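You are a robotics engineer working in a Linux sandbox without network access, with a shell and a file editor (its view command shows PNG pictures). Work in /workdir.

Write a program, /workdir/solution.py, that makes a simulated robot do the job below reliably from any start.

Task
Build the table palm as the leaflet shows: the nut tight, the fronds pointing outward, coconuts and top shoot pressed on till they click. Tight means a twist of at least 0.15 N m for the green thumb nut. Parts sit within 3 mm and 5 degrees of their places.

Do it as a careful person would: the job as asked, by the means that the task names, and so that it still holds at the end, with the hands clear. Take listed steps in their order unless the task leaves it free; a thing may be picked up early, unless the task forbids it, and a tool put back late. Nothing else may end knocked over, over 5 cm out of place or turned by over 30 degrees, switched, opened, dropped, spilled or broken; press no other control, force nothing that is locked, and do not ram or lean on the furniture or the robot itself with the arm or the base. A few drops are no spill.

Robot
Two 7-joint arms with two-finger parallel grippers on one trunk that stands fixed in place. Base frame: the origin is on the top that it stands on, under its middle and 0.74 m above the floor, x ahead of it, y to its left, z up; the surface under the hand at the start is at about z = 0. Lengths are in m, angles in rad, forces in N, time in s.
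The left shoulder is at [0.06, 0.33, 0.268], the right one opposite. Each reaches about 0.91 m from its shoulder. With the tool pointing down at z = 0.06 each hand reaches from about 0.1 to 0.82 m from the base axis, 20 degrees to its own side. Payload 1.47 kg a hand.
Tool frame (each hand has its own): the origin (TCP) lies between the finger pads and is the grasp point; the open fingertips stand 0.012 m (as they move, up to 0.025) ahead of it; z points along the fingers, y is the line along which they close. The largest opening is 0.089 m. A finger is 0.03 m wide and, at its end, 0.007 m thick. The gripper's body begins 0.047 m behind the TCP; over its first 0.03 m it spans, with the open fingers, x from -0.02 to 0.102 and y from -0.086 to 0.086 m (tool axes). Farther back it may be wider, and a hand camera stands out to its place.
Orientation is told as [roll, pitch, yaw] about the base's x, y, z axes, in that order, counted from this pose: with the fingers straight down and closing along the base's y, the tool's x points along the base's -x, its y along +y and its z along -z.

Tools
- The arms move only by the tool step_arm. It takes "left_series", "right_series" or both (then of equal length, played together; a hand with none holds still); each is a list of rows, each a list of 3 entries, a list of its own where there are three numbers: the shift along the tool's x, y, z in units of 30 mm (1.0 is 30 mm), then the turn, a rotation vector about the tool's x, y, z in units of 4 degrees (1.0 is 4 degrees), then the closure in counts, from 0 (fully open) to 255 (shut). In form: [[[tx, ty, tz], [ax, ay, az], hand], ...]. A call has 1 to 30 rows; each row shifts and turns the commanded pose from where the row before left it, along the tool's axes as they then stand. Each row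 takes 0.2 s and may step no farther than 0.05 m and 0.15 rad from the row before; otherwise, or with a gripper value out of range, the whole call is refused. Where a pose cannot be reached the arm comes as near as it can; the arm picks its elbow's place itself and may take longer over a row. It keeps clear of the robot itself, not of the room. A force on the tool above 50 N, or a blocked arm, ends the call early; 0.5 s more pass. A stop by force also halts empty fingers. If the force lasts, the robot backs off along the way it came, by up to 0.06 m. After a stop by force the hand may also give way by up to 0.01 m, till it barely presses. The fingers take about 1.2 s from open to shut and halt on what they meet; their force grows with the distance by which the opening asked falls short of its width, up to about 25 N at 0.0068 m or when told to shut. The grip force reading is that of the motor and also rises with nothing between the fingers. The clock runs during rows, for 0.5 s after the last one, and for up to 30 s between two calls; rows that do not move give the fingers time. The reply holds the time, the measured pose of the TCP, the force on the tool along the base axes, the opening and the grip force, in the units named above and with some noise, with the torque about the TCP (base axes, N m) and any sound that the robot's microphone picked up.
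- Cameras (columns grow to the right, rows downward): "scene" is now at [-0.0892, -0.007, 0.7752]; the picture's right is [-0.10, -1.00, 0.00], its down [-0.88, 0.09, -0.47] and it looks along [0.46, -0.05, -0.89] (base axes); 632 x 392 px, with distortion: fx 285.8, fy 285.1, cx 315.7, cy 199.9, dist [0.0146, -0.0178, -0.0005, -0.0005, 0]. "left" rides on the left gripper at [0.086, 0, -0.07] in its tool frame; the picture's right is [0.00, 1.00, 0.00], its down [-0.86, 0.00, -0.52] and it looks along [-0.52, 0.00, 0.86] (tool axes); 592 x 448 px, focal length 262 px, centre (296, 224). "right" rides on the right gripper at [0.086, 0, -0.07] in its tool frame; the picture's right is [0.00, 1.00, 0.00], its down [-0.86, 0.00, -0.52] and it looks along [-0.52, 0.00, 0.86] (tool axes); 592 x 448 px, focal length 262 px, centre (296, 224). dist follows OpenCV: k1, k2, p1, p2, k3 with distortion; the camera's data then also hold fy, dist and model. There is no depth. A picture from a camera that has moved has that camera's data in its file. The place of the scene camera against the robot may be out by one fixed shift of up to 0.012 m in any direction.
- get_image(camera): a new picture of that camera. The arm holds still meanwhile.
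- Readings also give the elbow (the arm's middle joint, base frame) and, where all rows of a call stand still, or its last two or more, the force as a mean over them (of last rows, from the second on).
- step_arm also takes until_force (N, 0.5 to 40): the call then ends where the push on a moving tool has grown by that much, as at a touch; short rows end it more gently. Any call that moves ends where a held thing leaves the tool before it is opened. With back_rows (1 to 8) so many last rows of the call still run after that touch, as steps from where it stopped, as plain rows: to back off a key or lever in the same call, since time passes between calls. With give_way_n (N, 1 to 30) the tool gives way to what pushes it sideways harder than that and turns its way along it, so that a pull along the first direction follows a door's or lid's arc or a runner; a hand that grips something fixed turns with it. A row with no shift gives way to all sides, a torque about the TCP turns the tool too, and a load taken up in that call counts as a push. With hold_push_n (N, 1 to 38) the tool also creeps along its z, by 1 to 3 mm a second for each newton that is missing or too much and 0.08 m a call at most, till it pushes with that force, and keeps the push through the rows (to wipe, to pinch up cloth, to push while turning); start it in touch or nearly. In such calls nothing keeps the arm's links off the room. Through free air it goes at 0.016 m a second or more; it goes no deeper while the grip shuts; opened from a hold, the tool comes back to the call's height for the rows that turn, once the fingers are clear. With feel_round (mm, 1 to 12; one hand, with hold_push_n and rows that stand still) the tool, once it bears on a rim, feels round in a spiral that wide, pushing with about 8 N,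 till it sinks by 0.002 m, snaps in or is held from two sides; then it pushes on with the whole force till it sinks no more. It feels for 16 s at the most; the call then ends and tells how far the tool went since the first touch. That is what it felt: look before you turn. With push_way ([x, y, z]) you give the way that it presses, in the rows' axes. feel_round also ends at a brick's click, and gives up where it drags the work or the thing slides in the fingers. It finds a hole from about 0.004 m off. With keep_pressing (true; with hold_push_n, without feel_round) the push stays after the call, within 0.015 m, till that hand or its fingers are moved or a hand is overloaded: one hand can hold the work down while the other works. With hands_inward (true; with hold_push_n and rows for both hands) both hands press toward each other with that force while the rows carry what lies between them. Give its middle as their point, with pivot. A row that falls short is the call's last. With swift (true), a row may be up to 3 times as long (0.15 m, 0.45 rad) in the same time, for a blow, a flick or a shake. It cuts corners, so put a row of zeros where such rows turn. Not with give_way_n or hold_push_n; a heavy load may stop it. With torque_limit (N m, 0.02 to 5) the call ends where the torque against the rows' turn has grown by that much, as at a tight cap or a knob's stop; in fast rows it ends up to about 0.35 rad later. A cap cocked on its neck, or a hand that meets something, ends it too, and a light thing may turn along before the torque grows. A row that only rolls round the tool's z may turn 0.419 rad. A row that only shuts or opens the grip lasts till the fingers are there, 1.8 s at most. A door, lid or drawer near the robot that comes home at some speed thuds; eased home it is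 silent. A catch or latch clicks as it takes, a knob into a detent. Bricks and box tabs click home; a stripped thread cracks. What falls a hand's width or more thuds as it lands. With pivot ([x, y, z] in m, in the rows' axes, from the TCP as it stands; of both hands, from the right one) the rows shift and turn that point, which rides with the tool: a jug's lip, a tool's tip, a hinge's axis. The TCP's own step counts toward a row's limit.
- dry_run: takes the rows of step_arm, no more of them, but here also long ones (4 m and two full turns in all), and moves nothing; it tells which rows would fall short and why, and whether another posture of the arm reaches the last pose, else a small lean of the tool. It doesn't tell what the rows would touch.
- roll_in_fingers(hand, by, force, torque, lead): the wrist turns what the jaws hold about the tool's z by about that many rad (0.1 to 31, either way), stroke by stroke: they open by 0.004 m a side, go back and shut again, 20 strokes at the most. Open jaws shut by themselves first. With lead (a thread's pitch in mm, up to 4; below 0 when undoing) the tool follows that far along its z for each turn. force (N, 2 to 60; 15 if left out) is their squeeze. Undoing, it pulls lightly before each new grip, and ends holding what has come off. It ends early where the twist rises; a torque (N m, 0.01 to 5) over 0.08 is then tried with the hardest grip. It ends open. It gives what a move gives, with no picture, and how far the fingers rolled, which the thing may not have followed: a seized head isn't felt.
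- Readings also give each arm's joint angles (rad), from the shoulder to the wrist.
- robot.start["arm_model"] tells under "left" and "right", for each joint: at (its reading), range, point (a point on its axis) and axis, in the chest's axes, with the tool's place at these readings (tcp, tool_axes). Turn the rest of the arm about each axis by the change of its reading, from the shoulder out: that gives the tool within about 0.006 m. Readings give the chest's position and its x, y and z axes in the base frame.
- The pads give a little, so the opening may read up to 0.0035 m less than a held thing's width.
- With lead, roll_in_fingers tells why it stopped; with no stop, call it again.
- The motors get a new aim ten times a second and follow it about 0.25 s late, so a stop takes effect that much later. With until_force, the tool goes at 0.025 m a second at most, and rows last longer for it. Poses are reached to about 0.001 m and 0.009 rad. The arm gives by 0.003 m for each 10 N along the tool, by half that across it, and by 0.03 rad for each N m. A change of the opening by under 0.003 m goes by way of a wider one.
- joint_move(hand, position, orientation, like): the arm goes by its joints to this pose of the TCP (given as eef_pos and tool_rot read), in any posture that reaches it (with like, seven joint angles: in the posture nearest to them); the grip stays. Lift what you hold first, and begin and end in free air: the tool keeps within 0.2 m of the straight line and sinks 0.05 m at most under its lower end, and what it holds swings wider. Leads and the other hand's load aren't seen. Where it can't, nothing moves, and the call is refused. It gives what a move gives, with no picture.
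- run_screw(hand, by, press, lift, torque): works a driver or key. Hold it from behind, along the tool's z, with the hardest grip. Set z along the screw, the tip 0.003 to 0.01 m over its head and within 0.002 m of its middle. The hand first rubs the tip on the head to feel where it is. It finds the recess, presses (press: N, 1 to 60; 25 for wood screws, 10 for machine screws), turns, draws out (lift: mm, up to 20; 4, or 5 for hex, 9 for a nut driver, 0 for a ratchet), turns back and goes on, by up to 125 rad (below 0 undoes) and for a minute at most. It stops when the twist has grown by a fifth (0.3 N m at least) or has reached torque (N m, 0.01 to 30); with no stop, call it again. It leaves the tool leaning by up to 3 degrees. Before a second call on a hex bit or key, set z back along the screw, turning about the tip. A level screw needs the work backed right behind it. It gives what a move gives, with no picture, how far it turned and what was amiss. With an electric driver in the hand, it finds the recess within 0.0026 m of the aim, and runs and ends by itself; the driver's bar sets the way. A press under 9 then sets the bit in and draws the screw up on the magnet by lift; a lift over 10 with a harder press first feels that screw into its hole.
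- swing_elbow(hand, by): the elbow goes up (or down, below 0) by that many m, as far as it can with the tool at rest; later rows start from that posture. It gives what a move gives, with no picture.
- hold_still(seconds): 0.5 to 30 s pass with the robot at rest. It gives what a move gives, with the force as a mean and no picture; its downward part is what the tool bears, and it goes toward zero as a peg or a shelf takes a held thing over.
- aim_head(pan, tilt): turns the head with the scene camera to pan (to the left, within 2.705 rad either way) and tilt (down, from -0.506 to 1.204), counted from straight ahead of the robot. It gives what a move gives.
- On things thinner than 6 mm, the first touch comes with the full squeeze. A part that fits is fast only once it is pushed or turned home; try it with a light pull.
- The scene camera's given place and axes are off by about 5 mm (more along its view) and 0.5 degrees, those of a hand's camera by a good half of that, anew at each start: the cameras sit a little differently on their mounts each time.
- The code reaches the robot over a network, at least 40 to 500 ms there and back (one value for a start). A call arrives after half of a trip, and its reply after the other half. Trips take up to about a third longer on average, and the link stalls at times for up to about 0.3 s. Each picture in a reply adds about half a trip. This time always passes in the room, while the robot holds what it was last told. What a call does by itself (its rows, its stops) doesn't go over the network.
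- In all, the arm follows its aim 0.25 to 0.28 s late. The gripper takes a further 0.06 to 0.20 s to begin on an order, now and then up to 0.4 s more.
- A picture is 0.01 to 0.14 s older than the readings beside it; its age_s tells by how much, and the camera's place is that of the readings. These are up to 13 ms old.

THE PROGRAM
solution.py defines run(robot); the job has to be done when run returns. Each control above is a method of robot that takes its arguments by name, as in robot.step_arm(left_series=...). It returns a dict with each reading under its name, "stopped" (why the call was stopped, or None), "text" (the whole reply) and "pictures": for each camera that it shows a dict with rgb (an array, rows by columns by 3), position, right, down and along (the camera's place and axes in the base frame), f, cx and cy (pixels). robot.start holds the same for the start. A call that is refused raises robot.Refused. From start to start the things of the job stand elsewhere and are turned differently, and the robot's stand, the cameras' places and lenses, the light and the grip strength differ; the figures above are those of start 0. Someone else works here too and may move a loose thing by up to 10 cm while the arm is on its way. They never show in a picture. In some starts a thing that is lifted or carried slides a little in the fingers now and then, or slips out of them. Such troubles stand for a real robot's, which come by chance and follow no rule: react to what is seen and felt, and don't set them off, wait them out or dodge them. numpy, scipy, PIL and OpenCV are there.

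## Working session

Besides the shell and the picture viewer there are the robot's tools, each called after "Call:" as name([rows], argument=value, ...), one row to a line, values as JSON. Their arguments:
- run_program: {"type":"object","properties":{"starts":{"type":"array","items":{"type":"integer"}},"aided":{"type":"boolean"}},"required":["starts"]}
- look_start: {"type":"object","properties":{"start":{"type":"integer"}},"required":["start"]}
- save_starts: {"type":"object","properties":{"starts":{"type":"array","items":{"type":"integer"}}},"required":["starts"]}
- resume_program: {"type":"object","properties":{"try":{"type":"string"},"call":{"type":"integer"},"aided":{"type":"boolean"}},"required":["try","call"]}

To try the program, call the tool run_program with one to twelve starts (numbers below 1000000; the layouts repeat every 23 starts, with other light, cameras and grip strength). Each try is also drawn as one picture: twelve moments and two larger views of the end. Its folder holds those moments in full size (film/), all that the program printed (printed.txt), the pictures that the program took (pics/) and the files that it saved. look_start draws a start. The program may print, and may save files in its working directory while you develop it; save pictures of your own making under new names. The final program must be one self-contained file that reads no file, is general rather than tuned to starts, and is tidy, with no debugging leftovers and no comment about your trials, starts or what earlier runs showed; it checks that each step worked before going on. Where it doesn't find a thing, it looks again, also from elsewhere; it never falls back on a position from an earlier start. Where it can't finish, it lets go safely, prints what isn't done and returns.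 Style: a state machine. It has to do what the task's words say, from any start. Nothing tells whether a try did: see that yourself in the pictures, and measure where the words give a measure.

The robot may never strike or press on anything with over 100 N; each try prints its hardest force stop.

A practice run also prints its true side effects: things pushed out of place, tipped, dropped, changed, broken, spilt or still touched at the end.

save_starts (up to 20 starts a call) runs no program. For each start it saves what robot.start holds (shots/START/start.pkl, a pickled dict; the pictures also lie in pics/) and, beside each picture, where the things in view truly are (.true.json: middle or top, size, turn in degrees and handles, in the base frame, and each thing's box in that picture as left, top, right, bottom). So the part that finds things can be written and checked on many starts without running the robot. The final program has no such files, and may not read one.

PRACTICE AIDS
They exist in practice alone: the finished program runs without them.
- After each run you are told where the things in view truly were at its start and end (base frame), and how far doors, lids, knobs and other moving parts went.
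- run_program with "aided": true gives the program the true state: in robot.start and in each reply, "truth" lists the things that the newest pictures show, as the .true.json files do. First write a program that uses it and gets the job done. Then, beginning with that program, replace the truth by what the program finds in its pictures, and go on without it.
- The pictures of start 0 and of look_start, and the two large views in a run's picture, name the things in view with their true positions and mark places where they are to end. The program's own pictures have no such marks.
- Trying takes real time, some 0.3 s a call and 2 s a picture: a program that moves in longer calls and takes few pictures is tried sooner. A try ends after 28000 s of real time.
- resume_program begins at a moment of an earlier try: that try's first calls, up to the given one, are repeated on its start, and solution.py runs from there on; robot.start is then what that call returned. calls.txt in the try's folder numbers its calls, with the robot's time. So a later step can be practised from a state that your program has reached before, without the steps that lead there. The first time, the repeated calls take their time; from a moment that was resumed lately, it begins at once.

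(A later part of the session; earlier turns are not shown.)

```bash
cd /workdir/dev; cat src/k_hold.py src/l_palm.py rec.py; cat lg.sh; cat show.py; cat u2.py u9.py t26.py t36.py
```

```text
# ---------------------------------------------------------------- a part in the fingers, a part in its seat

IN_FINGERS = (0.003, 0.0007, 0.003, 0.02, 0.1, 0.02)
MISREAD_AT_MOST = np.array([0, 0, 4.5 * MM, 5 * DEG, 5 * DEG, 5 * DEG])
SLIDES = [np.array([x * MM, 0, z * MM, 0, tilt * DEG, 0]) for x, z, tilt in grid((-4, 0, 4), (-6, 0, 6), (-12, 0, 12))]
IN_SEAT = (0.002, 0.002, 0.003, 0.03, 0.03, 0.1)
WIDE_REACH = (8, 5, 3, 2, 1.5)
PRESENT = 0.15


def watch_hold(shape, hold, view):
    """Brings a hold up to date from a picture of the part in the fingers.

    One picture tells little of distance and tilt, so these are read against the first picture of the hold."""
    known = view.tool @ inverse(hold.pose) @ shift(*hold.centre)
    sight, across = unit(known[:3, 3] - view.eye), view.tool[:3, 1]
    axes = np.c_[np.cross(across, sight), across, sight]
    to_base = np.kron(np.eye(2), axes)

    def moved(change):
        return nudged(known, to_base @ change) @ shift(*-hold.centre)

    def fitted(change):
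        pose = refine(shape, moved(change), [view], IN_FINGERS, pivot=hold.centre, axes=axes)
        return merit(shape, pose, [view]), difference(pose @ shift(*hold.centre), known) @ to_base

    misread = np.zeros(6) if hold.misread is None else hold.misread
    unmoved = merit(shape, moved(misread), [view])
    score, change = fitted(misread)
    if 0 < unmoved and score < max(0.6 * hold.merit, 0.2):
        best = max((fitted(misread + slide) for slide in SLIDES), key=first)
        score, change = best if best[0] > max(score + 0.2, 0.75 * hold.merit) else (score, change)
    dev_show("hand %.2f/%.2f" % (score, unmoved), [view], Part(shape, moved(change)))  #D
    change = (change - misread) * (score > PRESENT and unmoved > 0)
    log("in hand %.2f/%.2f/%.2f" % (score, unmoved, hold.merit), (change * np.repeat([1000, 1 / DEG], 3)).round(1))  #D
    if hold.misread is None:
        hold.misread, hold.merit = change * (np.abs(change) < MISREAD_AT_MOST), score
        change = change - hold.misread
    elif score < unmoved + 0.08 or (abs(change[0]) < 0.8 * MM and abs(change[4]) < 2 * DEG):
        change = np.clip(change, -0.8 * MM, 0.8 * MM) * (1, 1, 0, 0, 0, 0)
    hold.pose = inverse(moved(change)) @ view.tool


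def sighting(part, views):
    """The pose in which the pictures show a part that should be in its seat, or None if they don't show it."""
    pose = refine(part.shape, part.pose, views, IN_SEAT, WIDE_REACH)
    score = merit(part.shape, pose, views)
    log("sighting %s %.2f" % (part.shape.name, score), (difference(pose @ shift(*part.shape.middle), part.pose @ shift(*part.shape.middle)) * np.repeat([1000, 1 / DEG], 3)).round(1))  #D
    dev_show("seat %.2f" % score, views, Part(part.shape, pose))  #D
    return pose if score > PRESENT else None


def in_place(part, pose):
    """Whether a sighted pose agrees with the part's seat. A part on the rod may have moved with the whole palm."""
    if pose is None:
        return False
    root = np.array([0, 0, 0.015])
    offset = (carry(pose, root) - carry(part.pose, root)) * ((0.4, 0.4, 1) if part.shape in STACKED else 1)
    askew = spin(inverse(part.pose) @ pose) * (1, 1, part.shape is FROND)
    return norm(offset) < 4 * MM and norm(askew) < 8 * DEG


# ---------------------------------------------------------------- the palm

BASE_TOP = 23.8 * MM
STACKED = {**dict.fromkeys(RINGS, 16 * MM), COLLAR: 30 * MM, CROWN: 26 * MM, NUT: 20 * MM}
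PLUGGED = {COCONUT: 6.5 * MM, FROND: 12.2 * MM, SHOOT: 6.5 * MM}
CLICKING = (COCONUT, SHOOT)
LEAD, TIGHT = 1.25 * MM, 0.15
DROOP = shift(z=6 * MM) @ turn(y=3.5 * DEG) @ shift(z=-6 * MM)


def shape_due(table):
    return next((shape for shape, count in KIT.items() if len(table.those("built", shape)) < count), None)


def keystone(table):
    """The highest disc of the palm, which shows where the palm stands."""
    discs = [part for part in table.those("built") if part.shape in (BASE, *RINGS, COLLAR, CROWN)]
    return max(discs or table.those("loose", BASE), key=lambda part: part.pose[2, 3])


def move_palm(table, way):
    for part in table.those("built"):
        part.pose = shift(*way[:2]) @ part.pose


def free_seats(table, shape):
    """The poses in which a part of this shape can be built in next."""
    spins = [turn(z=angle * DEG) for angle in range(0, 360, 15)]
    if shape is COCONUT:
        mouths = [table.those("built", COLLAR)[0].pose @ shift(*socket) @ spun for socket in SOCKETS for spun in spins]
    elif shape is FROND:
        mouths = [table.those("built", CROWN)[0].pose @ shift(*slot) @ turn(z=heading(slot)) for slot in SLOTS]
    else:
        height = BASE_TOP + sum(STACKED.get(part.shape, 0) for part in table.those("built"))
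        mouths = [shift(*table.those("built", BASE)[0].pose[:2, 3], height) @ spun for spun in spins]
    seats = [mouth @ shift(z=-PLUGGED.get(shape, 0)) for mouth in mouths]
    return [seat for seat in seats if all(norm(seat[:3, 3] - part.pose[:3, 3]) > 0.01 for part in table.those("built", shape))]


def entry_height(shape, seat):
    """How far over its seat a part first meets the palm."""
    return PLUGGED.get(shape, ROD_TOP - seat[2, 3])


def covered_by(table, seat):
    """The loose parts that no hand could take any more with a frond in this seat."""
    frond = Part(FROND, seat, "built")
    near = [part for part in table.those("loose")
            if norm(part.middle[:2] - frond.middle[:2]) < 0.2 and Planner(table, part).can_take()]
    table.parts.append(frond)
    covered = {part for part in near if not Planner(table, part).can_take()}
    table.parts.remove(frond)
    return covered


def pressing_pose(table, part):
    """An arm and the pose in which its shut fingertips rest on top of a part."""
    top = carry(part.pose, (0, 0, part.shape.corners[:, 2].max()))
    poses = np.array([tool_pose(top, yaw * DEG, tilt * DEG) @ shift(z=-fingertip(SHUT))
                      for yaw in range(0, 360, 15) for tilt in (0, -10, 10)])
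    built = table.those("built")
    points, relief = points_of([other for other in built if other is not part]), table.relief(*built)
    awkward = [0.8 * (5 - hand_distance(shift(z=-4 * MM) @ pose, SHUT, points) / MM) + 60 * (1 + pose[2, 2]) for pose in poses]
    options = [(cost, arm, pose) for arm in table.arms
               for cost, pose in zip(table.judge(arm, poses, SHUT, relief) + awkward, poses) if np.isfinite(cost)]
    if not options:
        raise Setback("no way to press it")
    return min(options, key=first)[1:]


def twist_range(table, arm):
    """How far either way the hand can twist about the upright line that it stands on."""
    place = arm.polar(arm.aim, arm.joints[6])
    twists = np.linspace(-2.9, 2.9, 59)
    poses = np.array([arm.from_polar(*place[:3], twist) for twist in twists])
    stretches, _ = ndimage.label(np.isfinite(table.judge(arm, poses, 0.035, table.relief(*table.those("built")))))
    nearest = np.argmin(np.abs(twists - place[3]) + 10 * (stretches == 0))
    return twists[stretches == stretches[nearest]][[0, -1]]

# ---------------------------------------------------------------- development only
import pickle, os, time, traceback
np.set_printoptions(precision=4, suppress=True, linewidth=170)
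LOGF = None
def log(*a):
    global LOGF
    if LOGF is None: LOGF = open('log.txt', 'w')
    print(*a, file=LOGF, flush=True)
def extra(r):
    return [l for l in r.get('text', '').split('\n') if l and not l.startswith(('time', 'left_', 'right_', 'chest', 'head', 'left joints allow', 'right joints allow'))]
class Recorder:
    def __init__(s, robot):
        s._r = robot; s.start = robot.start; s.Refused = robot.Refused; s._f = open('rec.pkl', 'wb'); s.n = 0; s.npic = 0
        pickle.dump(('start', {}, robot.start), s._f)
    def __getattr__(s, name):
        if name.startswith('_'): raise AttributeError(name)
        def call(**k):
            r = getattr(s._r, name)(**k); s.n += 1
            q = dict(r); q.pop('truth', None)
            if q.get('pictures'):
                q['pictures'] = {c: dict(p, rgb=cv2.imencode('.png', p['rgb'])[1]) for c, p in q['pictures'].items()}
            pickle.dump((name, k, q), s._f); s._f.flush()
            if name == 'get_image':
                s.npic += 1; r['pictures'][k['camera']]['tag'] = s.n
            elif name != 'dry_run':
                hs = [h for h in ('left', 'right') if h + '_series' in k or k.get('hand') == h] or ['left', 'right']
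                o = {a: b for a, b in k.items() if 'series' not in a and a != 'push_way'}
                log('  #%d %.1f %s' % (s.n, r['time'], name), o or '', *['%s n%d %s F%s M%s g%.4f/%.0f' % (h[0], len(k.get(h + '_series', [])), r[h + '_eef_pos'], r[h + '_ft_force'], r[h + '_moment'], r[h + '_finger_gap'], r[h + '_gripper_force']) for h in hs], (r['stopped'] or '')[:70], [x[:230] for x in extra(r) if not x.startswith('stopped in')] or '')
            return r
        return call
def read_rec(d):
    out = []
    with open(d + '/rec.pkl', 'rb') as f:
        while True:
            try: out.append(pickle.load(f))
            except Exception: return out
def unpack(r, n=None):
    r = dict(r)
    if r.get('pictures'): r['pictures'] = {c: dict(p, tag=n, rgb=cv2.imdecode(p['rgb'], 1) if p['rgb'].ndim < 3 else p['rgb']) for c, p in r['pictures'].items()}
    return r
class EndOfRecord(BaseException): pass
class Replay:
    class Refused(Exception): pass
    def __init__(s, d):
        s._c = read_rec(d); s.start = s._c[0][2]; s.n = 0
    def __getattr__(s, name):
        if name.startswith('_'): raise AttributeError(name)
        def call(**k):
            s.n += 1
            if s.n >= len(s._c) or s._c[s.n][0] != name: raise EndOfRecord((s.n, name))
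            return unpack(s._c[s.n][2], s.n)
        return call
def load_views(d):
    """all views of a recorded run, by call number, and the arms"""
    rb = Replay(d); arms = {h: Arm(rb, h) for h in ('left', 'right')}; V = {}
    for n, (name, k, r) in enumerate(rb._c):
        if 'left_eef_pos' in r:
            for a in arms.values(): a.readings = r
        if name == 'get_image':
            c = k['camera']
            if c in arms:
                V[n] = View(unpack(r, n)['pictures'][c], arms[c]); V[n].readings = arms[c].readings
    return arms, V

import copyreg, sys, types
if __name__ not in sys.modules or sys.modules[__name__].__dict__ is not globals():
    class _M(types.ModuleType):
        def __getattr__(s, n):
            if n in _G: return _G[n]
            raise AttributeError(n)
    _G = globals(); _MOD = _M(__name__)
else: _MOD = sys.modules[__name__]
DEV_LIMIT = 99
DEV_IMS = []
def _shape(name): return [k for k in KIT if k.name == name][0]
copyreg.pickle(Shape, lambda s: (_shape, (s.name,)))
def _view(d):
    v = object.__new__(View); v.__dict__.update(d); v.rgb = cv2.imdecode(v.rgb, 1); v.liked = (None, None); return v
def _pack(v):
    if 'png' not in v.__dict__: v.png = cv2.imencode('.png', v.rgb)[1]
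    return _view, ({**{k: v.__dict__[k] for k in ('arm', 'gap', 'size', 'focal', 'centre', 'told', 'tool')}, 'rgb': v.png},)
copyreg.pickle(View, _pack)
def _grip(name, i): return GRIPS[_shape(name)][i]
copyreg.pickle(Grip, lambda g: (_grip, [(s.name, i) for s in GRIPS for i, x in enumerate(GRIPS[s]) if x is g][0]))
class _P(pickle.Pickler):
    def persistent_id(s, o):
        if isinstance(o, Recorder): return 'robot'
        if isinstance(o, Arm): return o.side
def dev_state(job, state):
    sys.modules[__name__] = _MOD
    log('== %s %s  call %d cpu %.0f %s' % (state.__name__, job.part.shape.name if job.part else '', job.robot.n, time.process_time(), time.strftime('%H:%M:%S')))
    if state.__name__ in DEV_CK:
        with open('ck%d.pkl' % job.robot.n, 'wb') as f:
            _P(f).dump((state.__name__, {**job.__dict__, **({'views': []} if state.__name__ != 'take' else {})}, [{k: v for k, v in a.__dict__.items() if k != 'readings'} for a in job.arms]))
DEV_CK = ('choose', 'proceed', 'screw', 'enter')
def dev_trouble(job, e):
    log('!! TROUBLE', repr(e))
    if not isinstance(e, (Setback, job.robot.Refused)):
        log(traceback.format_exc()); job.bugs = getattr(job, 'bugs', 0) + 1
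        if job.bugs > 1: job.fruitless = 99
def dev_name(q, shape):
    return '%s:%s %.1f %s%d/%d' % (q.kind, q.arm.side[0], q.cost, 'abcde'[GRIPS[shape].index(q.hold.grip)], *q.hold.family[2:4]) + (' > ' + dev_name(q.then, shape) if q.then else '')
def dev_step(job):
    q = job.step
    log('step', dev_name(q, job.part.shape), 'open %.0f' % (q.hold.opening * 1000), 'at', (q.pose[:3, 3] * 1000).round(), 'tool', (np.array(tool_angles(q.tool)) / DEG).round(), 'out', q.way_out)
def dev_target_old(job, view):
    s = job.part.shape; T = job.table
    target = T.those('built', {COCONUT: COLLAR, FROND: CROWN, SHOOT: NUT}.get(s, BASE))[0]
    v = view.without(job.part.solids); seen = refine(target.shape, target.pose, [v], ON_TABLE)
    log('target %.2f' % merit(target.shape, target.pose, [v]), (difference(seen, target.pose) * np.repeat([1000, 1 / DEG], 3)).round(1))
def dev_load(job, path):
    class U(pickle.Unpickler):
        def persistent_load(s, k): return job.robot if k == 'robot' else job.arms[k == 'right']
        def find_class(s, m, n): return globals()[n] if n in globals() and not m.startswith(('numpy', 'builtins', 'collections')) else super().find_class(m, n)
    name, d, arms = U(open(path, 'rb')).load()
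    for a, x in zip(job.arms, arms): a.__dict__.update(x)
    d.pop('arms'); job.__dict__.update(d); job.table.arms = job.arms; return getattr(job, name)
def dev_restore(job):
    if job.robot.start['time'] > 1:
        path = open('/workdir/dev/resume.txt').read().split()[0]; job.robot.n = int(path.split('ck')[-1][:-4])
        return dev_load(job, path)
def dev_crop(view, part, txt, size=240):
    p = part.shape.outline(view, part.pose, 2.5)[0]; u = view.project(carry(part.pose, np.vstack([p, part.shape.seen_spots(view, part.pose)])))
    w = np.clip(view.project(carry(part.pose, part.shape.corners)), 0, view.size); ctr = (w.min(0) + w.max(0)) / 2; r = np.ptp(w, axis=0).max() * .6 + 8; k = size / 2 / r
    M = np.array([[k, 0, size / 2 - k * ctr[0]], [0, k, size / 2 - k * ctr[1]]]); im = cv2.warpAffine((255 * (view.rgb[..., ::-1] / 255.) ** .7).astype(np.uint8), M, (size, size), flags=cv2.INTER_CUBIC)
    for q in np.clip(u @ M[:, :2].T + M[:, 2], -1e4, 1e4): cv2.circle(im, (int(q[0] * 16), int(q[1] * 16)), 8, (0, 0, 255), -1, cv2.LINE_AA, 4)
    cv2.putText(im, txt, (3, 12), 0, .42, (0, 255, 255), 1); return im
def dev_show(txt, views, part):
    os.makedirs('show', exist_ok=True)
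    for i, v in enumerate(views):
        n = v.arm.robot.n; cv2.imwrite('show/%04d_%03d.png' % (n, len(DEV_IMS)), dev_crop(v, part, '%d %s' % (n, txt))); DEV_IMS.append(0)
#!/bin/bash
# lg.sh run_start from to : compact log lines
sed -n "$2,$3p" /workdir/runs/$1*/log.txt | sed -E -e 's/ step_arm//' -e 's/ cpu [0-9]+ [0-9:]+//' -e 's/stopped in row ([0-9]+) \((left|right) hand\):/STOP\1/' -e 's/the force on the tool changed by as much.?/force/' -e "s/'until_force'/uf/" -e 's/, / /g' -e 's/  +/ /g' | cut -c1-${4:-190}
import sys,glob,cv2,numpy as np
d=glob.glob('/workdir/runs/%s*'%sys.argv[1])[0]; a,b=(int(x) for x in sys.argv[2:4]); cols=int(sys.argv[4]) if len(sys.argv)>4 else 8
ims=[cv2.imread(f) for f in sorted(glob.glob(d+'/show/*.png')) if a<=int(f.split('/')[-1][:4])<=b]; print(len(ims)); ims=ims[:cols*6]
while len(ims)%cols: ims.append(ims[0]*0)
cv2.imwrite('/workdir/v/a.png',np.vstack([np.hstack(ims[i:i+cols]) for i in range(0,len(ims),cols)]))
from t36 import *
d='/workdir/runs/'+sys.argv[1]
for n,J,v in states(d,'choose'):
    if n>=int(sys.argv[2]):
        for p in J.table.parts:
            if p.state!='built': print(p.shape.name,p.state,round(p.score,2),p.confirmed,(p.middle*1000).round(), len(p.failures))
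        break
from t36 import *
from t26 import nm
d='/workdir/runs/'+sys.argv[1]
for n,J,v in states(d,'choose'):
    if n>=int(sys.argv[2]): break
T=J.table; shape=shape_due(T); seats=free_seats(T,shape)
for p in T.those('loose',shape):
    p.failures=[]; t=time.time(); pl=Planner(T,p,seats); q=pl.first_step(); print(p.shape.name,(p.middle*1000).round(),dev_name(q,shape) if q else None, q and (np.array(tool_angles(q.tool))/DEG).round(),'%.1fs'%(time.time()-t))
    for q in list(pl.takes(p.pose))[:8]: print('   ',nm(q,shape),(np.array(tool_angles(q.tool))/DEG).round())
from lib import *
import lib
SH={k.name:k for k in KIT}
lib.log=lambda *a:None
def load(s):
    rb=Replay(__import__('glob').glob('../runs/0[01][89]_start%d'%s)[0]); J=Job(rb); T=J.table
    P,T.clutter=pickle.load(open('lay/lay%d.pkl'%s,'rb')); T.parts=[Part(SH[n],p,confirmed=True) for n,p in P]; T.top=footprint(np.array([p.middle for p in T.parts]),.04)
    base=T.those('loose',BASE)[0]; base.state='built'; base.pose=shift(*base.pose[:2,3]); J.palm='seen'; J.inspected=True; return J
def nm(q,shape): return '%s:%s%.1f %s%d/%d'%(q.kind[0],q.arm.side[0],q.cost,'abcde'[GRIPS[shape].index(q.hold.grip)],*q.hold.family[2:4])
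if __name__=='__main__':
  for s in map(int,sys.argv[1:]):
    J=load(s); T=J.table; out=[]; t=time.time()
    for rnd in range(40):
        t1=time.time(); st=J.choose()
        if st.__name__=='survey': out.append('MISSING '+shape_due(T).name); T.parts.append(Part(shape_due(T),free_seats(T,shape_due(T))[0],'built')); continue
        if st.__name__!='locate': break
        p=J.part; shape=p.shape; q=J.step or Planner(T,p,J.seats).first_step(); tl=angle_between(p.pose[:3,2],UP)/DEG
        if not q:
            out.append('%s NONE %s t%d %.0fs'%(shape.name.upper(),(p.middle[:2]*1000).round(),tl,time.time()-t1)); p.pose=J.seats[0]; p.state='built'; continue
        txt=[nm(q,shape)]; c0=q.cost; J.arm=q.arm
        while q and q.kind in('take','hand over') and len(txt)<6:
            p.state='held'; q=Planner(T,p,J.seats).next_step(q.arm,q.hold); txt.append(nm(q,shape) if q else 'LOST')
        if not q: p.pose=J.seats[0]; p.state='built'
        else: p.pose=q.pose; p.state='built' if q.kind=='mount' else 'loose'
        if len(txt)>2 or p.state=='loose' or c0>3.5 or not q: out.append('%s %s t%d %.0fs'%(shape.name[:2],' '.join(txt),tl,time.time()-t1))
    print(s,'%.0fs'%(time.time()-t),st.__name__,' | '.join(out),flush=True)
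from lib import *
import lib,glob
lib.log=lambda *a:None; lib.dev_show=lambda *a:None
def states(d,kind):
    rb=Replay(d)
    for f in sorted(glob.glob(d+'/ck*.pkl'),key=lambda f:int(f.split('ck')[-1][:-4])):
        n=int(f.split('ck')[-1][:-4]); J=Job(rb); st=dev_load(J,f)
        if st.__name__!=kind: continue
        m=max(i for i in range(n+1) if rb._c[i][0]=='get_image'); last=[c[2] for c in rb._c[:m] if 'left_eef_pos' in c[2]][-1]
        for a in J.arms: a.readings=last
        c=rb._c[m][1]['camera']; yield n,J,View(unpack(rb._c[m][2])['pictures'][c],J.arms[c=='right'])
if __name__=='__main__':
  for d in sorted(glob.glob('/workdir/runs/%s*'%sys.argv[1])):
    o=[]
    for n,J,v in states(d,'enter'):
        top=max([p for p in J.table.those('built') if p.shape not in PLUGGED and p.shape is not NUT],key=lambda p:p.pose[2,3])
        w=v.without(J.part.solids); pose=refine(top.shape,top.pose,[w],ON_TABLE)
        far=max(merit(top.shape,refine(top.shape,shift(*c)@top.pose,[w],ON_TABLE),[w]) for c in circle(.02,0,6))
        o.append('%s>%s %.2f/%.2f/%.2f %.1f'%(J.part.shape.name[:3],top.shape.name[:3],merit(top.shape,top.pose,[w]),merit(top.shape,pose,[w]),far,norm(pose[:2,3]-top.pose[:2,3])*1000))
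    print(d[-2:],' | '.join(o))
```

```bash
cd /workdir/dev; ls ../runs | tail -20; for r in 123 134 136; do echo == $r; grep -n TROUBLE ../runs/022_start$r/log.txt | cut -c1-260 | awk '{k=$0; sub(/^[0-9]+:/,"",k); if(k!=p) print; p=k}' | head -12; done
```

```text
019_start84
019_start85
019_start86
019_start87
019_start88
019_start89
019_start90
020_start46
020_start50
020_start60
020_start78
021_start0
022_start116
022_start123
022_start133
022_start134
022_start136
022_start137
023_start0
023_start23
== 123
348:!! TROUBLE Setback('stopped on the way')
769:!! TROUBLE Setback('no way there')
883:!! TROUBLE Setback('stopped on the way')
912:!! TROUBLE Setback('no way there')
1050:!! TROUBLE Refused('it found no way there; nothing moved')
== 134
538:!! TROUBLE Setback('no way to take the nut')
== 136
79:!! TROUBLE Setback('stopped on the way')
249:!! TROUBLE Setback('no way there')
```

```bash
cd /workdir/dev; ./lg.sh 022_start123 335 362 220; echo ...; ./lg.sh 022_start123 755 785 220; echo ...; ./lg.sh 022_start123 870 925 220;  echo ...; ./lg.sh 022_start123 1030 1058 220
```

```text
hover 0.80
 refit [ 0.2 -0.1 -0. -0. 0. -0.2]
 #276 449.7 {uf: 5} r n10 [0.3057 -0.4148 0.0428] F[0.2 -0.5 0.0] M[0.0 -0.03 -0.04] g0.0352/0 
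 #277 450.9 {uf: 5} r n3 [0.3058 -0.4148 0.0386] F[0.7 0.7 0.2] M[0.04 0.02 0.02] g0.0352/0 
 #278 452.3 r n1 [0.3059 -0.4148 0.0386] F[-0.2 -0.3 0.1] M[-0.04 0.01 0.01] g0.0212/28 
 #279 453.0 r n1 [0.3059 -0.4148 0.0386] F[-1.4 -0.6 0.2] M[-0.02 -0.01 0.04] g0.0212/28 
gap 21.2 of 21.6 [ 0.1 -0.5 0. -7.7 -0.2 -1.7]
in hand 0.72/0.69/0.00 [ 0.9 0.1 1.1 0.3 0.7 -0.5]
 #281 454.7 r n5 [0.3053 -0.4142 0.0787] F[-0.3 0.0 -0.4] M[0.03 -0.01 0.02] g0.0000/16 
== proceed collar call 281
step mount:r 0.0 a-12/7 open 36 at [270. -80. 120.] tool [ 45. -12. -0.] out None
== bring collar call 281
 #283 455.6 r n20 [0.306 -0.4146 0.0791] F[0.1 -0.2 0.2] M[0.0 0.03 -0.01] g0.0000/21 STOP1 the held thing left the tool; the comma 
!! TROUBLE Setback('stopped on the way')
== recover collar call 283
 #284 456.6 r n2 [0.3054 -0.4144 0.0786] F[-0.9 0.0 -0.1] M[0.0 0.02 0.02] g0.0000/21 
 #285 457.9 r n1 [0.3054 -0.4144 0.0785] F[0.4 0.0 0.7] M[0.0 -0.03 -0.02] g0.0288/0 
 #286 459.1 r n3 [0.3054 -0.4143 0.0906] F[0.2 -0.2 0.0] M[0.0 -0.03 -0.03] g0.0288/0 
 #287 460.7 r n5 [0.3051 -0.4142 0.1189] F[-0.1 0.1 0.5] M[0.01 0.03 -0.03] g0.0288/0 
== choose collar call 287
== seek collar call 287
 #289 465.1 r n19 [0.3155 -0.3327 0.2177] F[-0.6 0.3 0.0] M[-0.01 -0.03 0.04] g0.0288/0 
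 #292 466.7 r n4 [0.3157 -0.3832 0.218] F[-0.1 0.4 -0.5] M[0.03 0.0 0.0] g0.0288/0 
 #295 468.4 r n5 [0.2646 -0.3321 0.2183] F[-0.2 -0.7 -0.2] M[0.0 0.0 0.02] g0.0288/0 
== choose collar call 296
found collar 0.84 [ 306. -420. 15.] tilt 0
== locate collar call 296
 #298 473.0 r n14 [0.3019 -0.4026 0.0839] F[-0.1 -0.4 -0.4] M[0.01 0.01 0.0] g0.0288/0 
...
 #599 954.3 r n25 [0.2574 -0.0806 0.2621] F[-1.0 -0.9 -0.8] M[-0.05 0.02 0.05] g0.0128/0 
 #602 961.1 r n30 [0.2787 -0.0888 0.2631] F[0.0 0.4 0.3] M[0.0 0.06 0.0] g0.0128/0 
palm 0.69 [ 0.9 1.2 -0. 0. -0. -3.9]
== choose frond call 603
== locate frond call 603
 #605 966.9 r n16 [0.0072 0.1203 0.0933] F[-0.2 -0.8 -0.2] M[-0.01 -0.02 0.01] g0.0128/0 
 #609 972.5 r n24 [0.0425 0.0991 0.0857] F[-0.1 -0.6 -0.7] M[0.0 -0.02 0.03] g0.0128/0 
locate 0.59 survey 0.64
== plan frond call 610
== take frond call 610
step take:r 1.2 a32/-10 > mount:r 0.6 a32/-10 open 20 at [-35. 117. -0.] tool [ 5. 20. -0.] out [ 0. -0.0001 0.04 ]
 #611 974.4 r n1 [0.0425 0.0992 0.0857] F[0.9 0.0 -0.2] M[0.01 0.02 0.0] g0.0197/0 
 #613 977.7 r n13 [0.2689 0.0327 0.4022] F[0.2 -0.6 0.8] M[0.02 0.01 0.01] g0.0197/0 
 #614 981.4 joint_move {'hand': 'right' 'position': [0.27018613416287307 0.03309421034200795 0.4006016124350362] 'orientation': [0.0 0.0 2.5085557653582002] 'like': [1.0473360459203944 -0.1694139181982354 0.0 1.730221677
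!! TROUBLE Setback('no way there')
== recover frond call 615
== choose frond call 615
== locate frond call 615
 #618 988.2 r n18 [-0.0847 0.1922 0.1051] F[-0.3 0.3 0.7] M[-0.01 0.01 0.01] g0.0197/0 
 #621 992.0 r n15 [-0.0259 0.2002 0.0958] F[0.3 -0.1 -0.2] M[0.0 0.0 0.0] g0.0197/0 
locate 0.67 survey 0.56
== plan frond call 622
== take frond call 622
step take:r 1.4 a-32/10 > mount:r 0.9 a-32/10 open 20 at [-72. 185. 0.] tool [-171. -21. -0.] out [-0. 0.0001 0.04 ]
 #623 993.6 r n1 [-0.0259 0.2002 0.0958] F[0.5 -0.2 -0.3] M[0.0 -0.01 0.01] g0.0197/0 
 #626 997.5 r n16 [0.2667 0.0337 0.4019] F[0.7 1.1 0.5] M[-0.04 0.01 -0.03] g0.0197/0 
 #627 1002.7 joint_move {'hand': 'right' 'position': [0.2699171116617231 0.033374496357122405 0.4006377046028591] 'orientation': [0.0 0.0 -0.6013678395320003] 'like': [1.0474287207951511 -0.17007727183438237 0.0 1.730889
 #629 1007.3 r n18 [-0.0643 0.1852 0.0932] F[-1.0 0.0 0.4] M[0.01 -0.01 -0.04] g0.0197/0 
hover 0.77
 refit [-0. -0.3 0.1 0.1 0.3 0.2]
 #631 1010.0 {uf: 5} r n10 [-0.0656 0.1867 0.0602] F[0.5 -0.2 -0.2] M[0.0 -0.01 0.0] g0.0197/0 
...
hover 0.62
 refit [ 0.1 -0.1 0. -0.2 -0. 0.1]
 #694 1103.5 {uf: 5} l n10 [0.1618 0.1429 0.0651] F[-0.2 -0.8 -1.2] M[-0.02 -0.02 0.02] g0.0201/0 
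 #695 1104.7 {uf: 5} l n3 [0.1608 0.1424 0.0611] F[-0.9 -0.5 -0.9] M[0.03 0.01 0.02] g0.0201/0 
 #696 1106.0 l n1 [0.1608 0.1424 0.0611] F[0.0 0.3 -1.0] M[-0.02 0.0 0.03] g0.0059/27 
 #697 1106.8 l n1 [0.1608 0.1424 0.0611] F[0.4 0.4 0.3] M[-0.02 -0.05 0.0] g0.0059/26 
gap 5.9 of 5.8 [-0.5 -0.4 0.5 -0.7 1.4 -1.6]
in hand 0.36/0.41/0.00 [ 0.5 -0.1 -0.6 -0.2 -0. 0.1]
 #699 1108.5 l n5 [0.1606 0.1423 0.1015] F[-0.5 0.3 0.0] M[0.01 0.0 0.02] g0.0000/20 
== proceed frond call 699
step mount:l 0.8 a-32/10 open 20 at [301. -83. 152.] tool [174. -32. 0.] out None
== bring frond call 699
 #701 1109.4 l n19 [0.1608 0.1418 0.1018] F[0.9 0.0 0.0] M[0.01 -0.02 -0.07] g0.0000/23 STOP1 the held thing left the tool; the comman 
!! TROUBLE Setback('stopped on the way')
== recover frond call 701
 #702 1110.3 l n2 [0.1606 0.1423 0.1014] F[0.4 0.6 -0.7] M[0.01 0.02 0.01] g0.0000/23 
 #703 1111.5 l n1 [0.1606 0.1423 0.1014] F[0.0 0.4 -0.1] M[-0.02 0.01 -0.01] g0.0129/0 
 #704 1112.7 l n3 [0.1605 0.1423 0.113] F[-0.5 -0.5 -0.5] M[-0.03 -0.04 -0.02] g0.0129/0 
 #705 1114.2 l n5 [0.1612 0.142 0.1415] F[-1.4 0.6 0.9] M[0.02 0.02 0.01] g0.0129/0 
== choose frond call 705
== seek frond call 705
 #707 1117.1 l n11 [0.2698 -0.0314 0.3985] F[-0.1 -0.6 0.1] M[0.01 -0.01 -0.02] g0.0129/0 
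 #708 1120.3 joint_move {'hand': 'left' 'position': [0.21753836526507486 0.7627207416024101 0.4000884653645994] 'orientation': [0.0 0.0 -1.919862177193762] 'like': [-1.2218349461990574 -0.03229940642553494 0.0 1.58384748
 #709 1123.5 joint_move {'hand': 'right' 'position': [0.2701820341013656 0.03317142834813168 0.40084275054135793] 'orientation': [0.0 0.0 -2.2089744622191736] 'like': [1.0476197807477772 -0.1696721481942399 0.0 1.7304816
 #711 1125.9 r n9 [0.149 0.1145 0.2325] F[-1.2 0.6 -0.1] M[0.0 -0.03 -0.03] g0.0141/0 
 #714 1127.5 r n4 [0.1995 0.1049 0.2312] F[-0.5 0.2 -0.1] M[0.03 0.03 0.03] g0.0141/0 
 #717 1129.2 r n5 [0.1413 0.0636 0.2317] F[-0.4 0.4 -0.4] M[0.02 0.02 0.03] g0.0141/0 
== choose frond call 718
found frond 0.59 [ 67. 166. 8.] tilt 66
== locate frond call 718
 #720 1135.3 r n8 [0.2718 0.0334 0.4021] F[-1.0 -0.1 -0.5] M[0.0 0.02 0.0] g0.0141/0 
 #721 1138.5 joint_move {'hand': 'right' 'position': [0.2173708353944673 -0.7629865760264186 0.40061091816665095] 'orientation': [0.0 0.0 1.9198621771937623] 'like': [-1.221338478087741 -0.03233143696456799 0.0 1.5840144
 #722 1141.6 joint_move {'hand': 'left' 'position': [0.27020909933526727 -0.03326853354857198 0.4000884653645994] 'orientation': [0.0 0.0 2.3804072592956134] 'like': [1.0470958834010593 -0.16968772584406155 0.0 1.7303620
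 #724 1145.7 l n17 [0.0636 0.1771 0.084] F[-0.3 -0.3 0.5] M[-0.01 0.0 -0.02] g0.0129/0 
 #728 1152.7 l n26 [-0.0192 0.1666 0.06] F[-1.2 -0.1 0.3] M[-0.03 0.01 0.0] g0.0129/0 
locate 0.61 survey 0.59
== plan frond call 729
== take frond call 729
step take:l 6.7 d0/0 > hand over:r 3.3 a32/-10 > mount:r 0.9 a32/-10 open 22 at [ 83. 114. 3.] tool [135. -8. 25.] out [-0.0114 -0.0123 0.0363]
 #730 1155.6 l n1 [-0.0192 0.1666 0.06] F[0.3 0.1 -0.1] M[0.0 -0.01 0.0] g0.0220/0 
 #731 1158.9 l n13 [-0.0176 0.1668 0.4007] F[0.1 -0.3 0.1] M[-0.01 0.04 -0.02] g0.0220/0 
 #732 1165.0 joint_move {'hand': 'left' 'position': [0.2700755463704977 -0.03339155773439716 0.39979644343754145] 'orientation': [0.0 0.0 -0.2590706619141878] 'like': [1.047060535569409 -0.16960381821284154 0.0 1.7302775
!! TROUBLE Setback('no way there')
== recover frond call 732
== choose frond call 732
== locate frond call 732
 #734 1171.3 l n17 [0.1308 0.1535 0.0542] F[-0.1 -0.3 -0.8] M[-0.01 0.02 0.0] g0.0220/0 
 #737 1176.1 l n17 [0.0785 0.1699 0.084] F[-0.1 0.4 0.2] M[0.01 -0.01 -0.01] g0.0220/0 
locate 0.64 survey 0.59
== plan frond call 738
== take frond call 738
step take:l 7.4 d0/0 > hand over:r 3.4 a32/-10 > mount:r 0.9 a32/-10 open 22 at [ 82. 115. 2.] tool [-44. 5. -23.] out [-0.0104 -0.0113 0.0369]
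 #739 1178.5 l n1 [0.0785 0.1699 0.084] F[-0.3 -0.1 -0.7] M[0.04 -0.01 -0.01] g0.0220/0 
 #741 1183.5 l n22 [0.0605 0.1665 0.0699] F[0.5 -0.1 -0.2] M[-0.04 0.04 0.01] g0.0220/0 
hover 0.69
 refit [ 0.6 -0.1 -1. 1. -0.5 0. ]
...
 #823 1310.5 l n16 [-0.0328 0.1308 0.1527] F[-0.1 -0.1 0.1] M[0.0 -0.04 0.02] g0.0224/0 
locate 0.56 survey 0.64
== plan frond call 824
== take frond call 824
step take:l 3.2 a-32/10 > mount:l 1.7 a-32/10 open 20 at [-35. 116. 0.] tool [-175. -21. 0.] out [ 0. -0. 0.04]
 #825 1312.6 l n1 [-0.0327 0.1308 0.1527] F[-0.6 0.6 -0.1] M[0.0 0.0 -0.05] g0.0200/0 
 #827 1314.3 l n5 [-0.0276 0.1163 0.0945] F[0.4 0.0 -0.5] M[0.01 -0.01 0.03] g0.0200/0 
hover 0.74
 refit [-0.1 -0. 0.2 0.1 0.3 0.1]
 #829 1317.0 {uf: 5} l n10 [-0.0274 0.1144 0.058] F[-0.2 0.6 -0.2] M[0.04 -0.01 0.0] g0.0200/0 
 #830 1318.2 {uf: 5} l n3 [-0.0271 0.1174 0.0551] F[-0.1 -0.3 0.0] M[-0.01 -0.01 0.01] g0.0200/0 
 #831 1319.5 l n1 [-0.0271 0.1174 0.055] F[0.5 0.1 -0.2] M[-0.01 -0.02 0.02] g0.0061/27 
 #832 1320.3 l n1 [-0.0271 0.1174 0.055] F[0.8 0.1 0.6] M[0.01 -0.01 0.02] g0.0061/27 
gap 6.1 of 5.8 [ 0.1 0.3 0.7 5.2 5.7 -6.4]
in hand 0.76/0.75/0.00 [-0.3 0.1 1.1 -0.1 1. -0.8]
 #834 1322.0 l n5 [-0.0272 0.1174 0.0946] F[-0.2 0.2 -0.6] M[-0.03 -0.01 0.01] g0.0061/28 
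== proceed frond call 834
step mount:l 1.7 a-32/10 open 20 at [289. -54. 152.] tool [-126. -32. -0.] out None
== bring frond call 834
 #835 1325.0 l n12 [-0.0277 0.1181 0.3998] F[-0.4 0.2 -0.4] M[-0.01 0.0 -0.02] g0.0061/27 
!! TROUBLE Refused('it found no way there; nothing moved')
== recover frond call 835
 #836 1326.1 l n2 [-0.0278 0.1182 0.3995] F[0.3 0.8 0.0] M[0.0 0.0 0.0] g0.0061/28 
== proceed frond call 836
step mount:l 4.8 a-32/10 open 20 at [289. -54. 152.] tool [-126. -32. -0.] out None
== bring frond call 836
!! TROUBLE Refused('it found no way there; nothing moved')
== recover frond call 836
 #837 1327.2 l n2 [-0.0278 0.1182 0.3995] F[-0.8 0.1 -0.8] M[0.0 0.0 0.0] g0.0061/28 
```

```bash
cd /workdir/dev; ./lg.sh 022_start136 60 100 220; echo ...; ./lg.sh 022_start136 235 290 220; grep -c . ../runs/022_start136/log.txt; grep TROUBLE ../runs/022_start136/log.txt | sort | uniq -c
```

```text
locate 0.55 survey 0.58
== plan large ring call 84
== take large ring call 84
step take:l 1.4 a-37/6 > mount:l 0.7 a-37/6 open 64 at [522. -65. 0.] tool [-102. -37. 0.] out [ 0. -0. 0.04]
 #85 140.0 l n1 [0.4943 -0.0609 0.1279] F[-0.9 0.3 -0.1] M[-0.02 0.05 -0.01] g0.0633/0 
 #87 144.9 l n21 [0.5216 -0.0685 0.0691] F[0.4 -0.4 0.3] M[0.01 0.0 0.03] g0.0633/0 
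hover 0.55
 refit [-0. 0.2 0. -0. 0. 0. ]
 #89 147.7 {uf: 5} l n10 [0.5209 -0.0721 0.0313] F[0.2 -0.3 -0.3] M[-0.01 -0.03 -0.01] g0.0633/0 
 #90 148.9 {uf: 5} l n3 [0.5213 -0.0708 0.0295] F[0.1 -0.7 -0.1] M[0.01 0.04 0.04] g0.0633/0 
 #91 150.8 l n1 [0.5213 -0.0708 0.0295] F[-0.2 0.1 0.8] M[0.0 0.01 -0.02] g0.0492/22 
 #92 151.6 l n1 [0.5213 -0.0708 0.0295] F[-0.1 -0.3 -0.4] M[0.0 -0.04 -0.02] g0.0492/22 
gap 49.2 of 50.2 [ 0.1 0.2 1.2 0.2 -0. 1.5]
in hand 0.48/0.45/0.00 [-0.2 0.1 1.5 0.3 0.4 -0.1]
 #94 153.4 l n5 [0.5219 -0.0723 0.069] F[0.9 -0.4 -0.1] M[-0.02 0.02 -0.03] g0.0492/23 
== proceed large ring call 94
step mount:l 0.3 a-37/6 open 64 at [271. 220. 24.] tool [-30. -37. 0.] out None
== bring large ring call 94
 #96 155.2 l n21 [0.522 -0.0699 0.2196] F[0.7 0.1 -0.1] M[0.0 -0.02 0.03] g0.0492/22 ['left hand out of reach approached as far as the arm can: row 5 (row 5: the arm is stretched; short by 0.02 m and 0.0 rad)']
!! TROUBLE Setback('stopped on the way')
== recover large ring call 96
 #97 156.2 l n2 [0.5222 -0.07 0.2195] F[0.0 -0.8 -0.9] M[0.02 0.0 -0.02] g0.0492/23 
== proceed large ring call 97
step mount:l 1.9 a-37/6 open 64 at [271. 220. 24.] tool [ -0. -37. 0.] out None
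== bring large ring call 97
 #100 163.3 l n30 [0.2741 0.2191 0.2463] F[0.6 0.6 0.0] M[0.0 -0.03 -0.02] g0.0492/22 
in hand 0.65/0.60/0.48 [-0.1 -0.2 0.3 0.2 -0.8 -0.1]
target 0.41/0.38 [-0.8 0.7 0. ]
 #102 165.5 {uf: 5} l n7 [0.2737 0.2188 0.2253] F[-0.1 0.3 -0.9] M[-0.05 0.0 0.01] g0.0492/22 
 #103 166.9 {uf: 5} l n4 [0.2763 0.2181 0.2205] F[-0.2 -0.2 -0.4] M[-0.01 0.02 0.01] g0.0492/22 
== enter large ring call 103
over seat [ 0.7 -1. 167.4 -1.6 0.2 -0.4]
 #104 168.7 {uf: 4} l n12 [0.2758 0.2189 0.2149] F[0.5 -0.3 -0.6] M[-0.02 0.01 0.0] g0.0492/22 STOP6 force
 sunk [ 0.2 -0.2 161.8 -1.6 0.2 -0.4]
 #105 171.1 {uf: 9} l n9 [0.2753 0.2194 0.2043] F[-0.4 0.8 0.4] M[0.02 0.01 -0.02] g0.0492/22 
 sunk [ -0.3 0.3 151.2 -0. 0.2 0.4]
entered at peck 0 [0. 0.]
== seat large ring call 105
 #106 177.7 {uf: 12} l n30 [0.2746 0.2197 0.0582] F[-0.4 0.3 -1.0] M[0.0 -0.01 0.02] g0.0492/23 
 sunk [-1. 0.6 5.1 -1.6 0.2 -0.4]
 #107 179.7 {uf: 4} l n11 [0.2744 0.2194 0.0535] F[-0.4 -1.1 0.8] M[-0.04 0.0 0.01] g0.0492/22 STOP7 force
...
sighting medium ring 0.63 [-0.2 0.8 0.2 -0.3 -0. -8.1]
== choose medium ring call 224
== locate medium ring call 224
 #229 344.5 l n12 [0.4309 0.1357 0.3992] F[-0.3 0.0 0.4] M[0.02 -0.03 0.02] g0.0492/0 
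 #230 346.3 joint_move {'hand': 'left' 'position': [0.46182560963254277 0.2082014484347204 0.39991770631290996] 'orientation': [0.0 0.0 3.141592653589793] 'like': [0.29278663668401067 -0.16929456876777615 0.0 1.729290054
 #238 350.5 l n15 [0.1928 0.2976 0.1267] F[0.4 -0.5 -0.3] M[0.0 0.0 0.01] g0.0492/0 
 #241 354.7 l n17 [0.1657 0.271 0.125] F[0.0 0.0 0.0] M[0.02 -0.01 0.01] g0.0492/0 
locate 1.02 survey 0.82
== plan medium ring call 242
== take medium ring call 242
step take:l 2.8 a-27/3 > mount:l 0.5 a-27/3 open 56 at [168. 294. 0.] tool [ 25. -27. -0.] out [ 0. -0. 0.04]
 #243 356.8 l n1 [0.1656 0.271 0.125] F[1.1 0.3 -0.5] M[0.03 -0.01 0.05] g0.0552/0 
 #248 360.6 l n14 [0.4245 0.1248 0.3991] F[-0.2 -0.3 -0.4] M[0.02 0.01 -0.01] g0.0552/0 
 #249 363.4 joint_move {'hand': 'left' 'position': [0.46258733689813153 0.21102287453512023 0.39979942205923685] 'orientation': [0.0 0.0 -2.7126775158450958] 'like': [0.28655202989736595 -0.16929456876777602 0.0 1.729290
!! TROUBLE Setback('no way there')
== recover medium ring call 252
== choose medium ring call 252
== locate medium ring call 252
 #260 368.6 l n16 [0.1949 0.2955 0.1262] F[0.5 -0.6 -0.4] M[-0.01 -0.02 -0.01] g0.0552/0 
 #263 372.9 l n17 [0.1677 0.2689 0.1238] F[0.0 0.6 0.2] M[0.02 -0.01 0.02] g0.0552/0 
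locate 1.03 survey 0.82
== plan medium ring call 264
== take medium ring call 264
step take:l 4.6 a-35/6 > mount:l 1.6 a-35/6 open 56 at [168. 294. 0.] tool [ 54. -35. 0.] out [-0. 0. 0.04]
 #265 374.3 l n1 [0.1677 0.2689 0.1238] F[-0.5 -0.4 -0.2] M[0.0 0.0 0.02] g0.0552/0 
 #270 378.1 l n14 [0.4257 0.1194 0.4001] F[0.6 0.3 0.0] M[-0.02 0.06 0.02] g0.0552/0 
 #271 381.5 joint_move {'hand': 'left' 'position': [0.4642187040331619 0.21564137105096 0.39962856920660583] 'orientation': [0.0 0.0 -2.1930861424305546] 'like': [0.2746143928227243 -0.16929456876777588 0.0 1.72929005416
!! TROUBLE Setback('no way there')
== recover medium ring call 274
== choose medium ring call 274
== locate medium ring call 274
 #282 386.4 l n15 [0.1943 0.2978 0.1239] F[-0.4 -0.3 0.3] M[0.0 0.02 0.05] g0.0552/0 
 #285 390.6 l n17 [0.1685 0.2667 0.1269] F[0.1 -0.5 0.5] M[0.02 -0.01 -0.03] g0.0552/0 
locate 1.01 survey 0.82
== plan medium ring call 286
== take medium ring call 286
step take:l 6.3 a-37/6 > mount:l 2.4 a-37/6 open 56 at [168. 294. -0.] tool [-95. -37. -0.] out [-0. 0. 0.04]
 #287 392.1 l n1 [0.1685 0.2667 0.1269] F[0.5 0.2 0.7] M[0.02 0.0 0.04] g0.0552/0 
 #292 395.9 l n14 [0.4197 0.1188 0.4004] F[-0.1 0.6 0.2] M[0.02 -0.03 0.03] g0.0552/0 
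 #293 397.4 joint_move {'hand': 'left' 'position': [0.4514336583035421 0.17781231212732534 0.39965304257888573] 'orientation': [0.0 0.0 1.4778560575738102] 'like': [0.36978681187634943 -0.16929456876777618 0.0 1.72929005
!! TROUBLE Setback('no way there')
== recover medium ring call 296
== choose medium ring call 296
== locate medium ring call 296
 #297 400.8 joint_move {'hand': 'left' 'position': [0.21717373384233743 0.7619192168854804 0.39965304257888573] 'orientation': [0.0 0.0 -1.919862177193762] 'like': [-1.2218544595988334 -0.03185983675791293 0.0 1.58266004
 #298 404.1 joint_move {'hand': 'right' 'position': [0.26985760510121887 0.03451501440678247 0.40091465058708037] 'orientation': [0.0 0.0 2.8278866784856866] 'like': [1.047226071033403 -0.1693018149540275 0.0 1.729476258
 #303 408.0 r n15 [0.2381 0.2952 0.1714] F[0.4 -0.2 -0.3] M[-0.01 -0.01 -0.04] g0.0000/18 
 #306 411.6 r n14 [0.1893 0.2303 0.168] F[0.0 -0.3 0.3] M[0.02 0.01 -0.03] g0.0000/18 
locate 0.92 survey 0.82
== plan medium ring call 307
== take medium ring call 307
step take:r 8.4 a-27/3 > mount:r 2.8 a-27/3 open 56 at [169. 294. -0.] tool [ 24. -27. 0.] out [-0. 0. 0.04]
 #308 414.0 r n1 [0.1893 0.2303 0.168] F[0.0 -0.7 -0.7] M[0.01 0.02 0.03] g0.0553/0 
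 #313 417.4 r n12 [0.27 0.0331 0.4022] F[0.5 0.0 0.7] M[-0.05 -0.03 0.01] g0.0553/0 
 #314 420.0 joint_move {'hand': 'right' 'position': [0.26973184212193096 0.034468464745757155 0.4008769975549091] 'orientation': [0.0 0.0 -3.0588007039453453] 'like': [1.0472389665112516 -0.16930969720056466 0.0 1.729484
!! TROUBLE Setback('no way there')
427
     13 !! TROUBLE Setback('no way there')
      1 !! TROUBLE Setback('stopped on the way')
```

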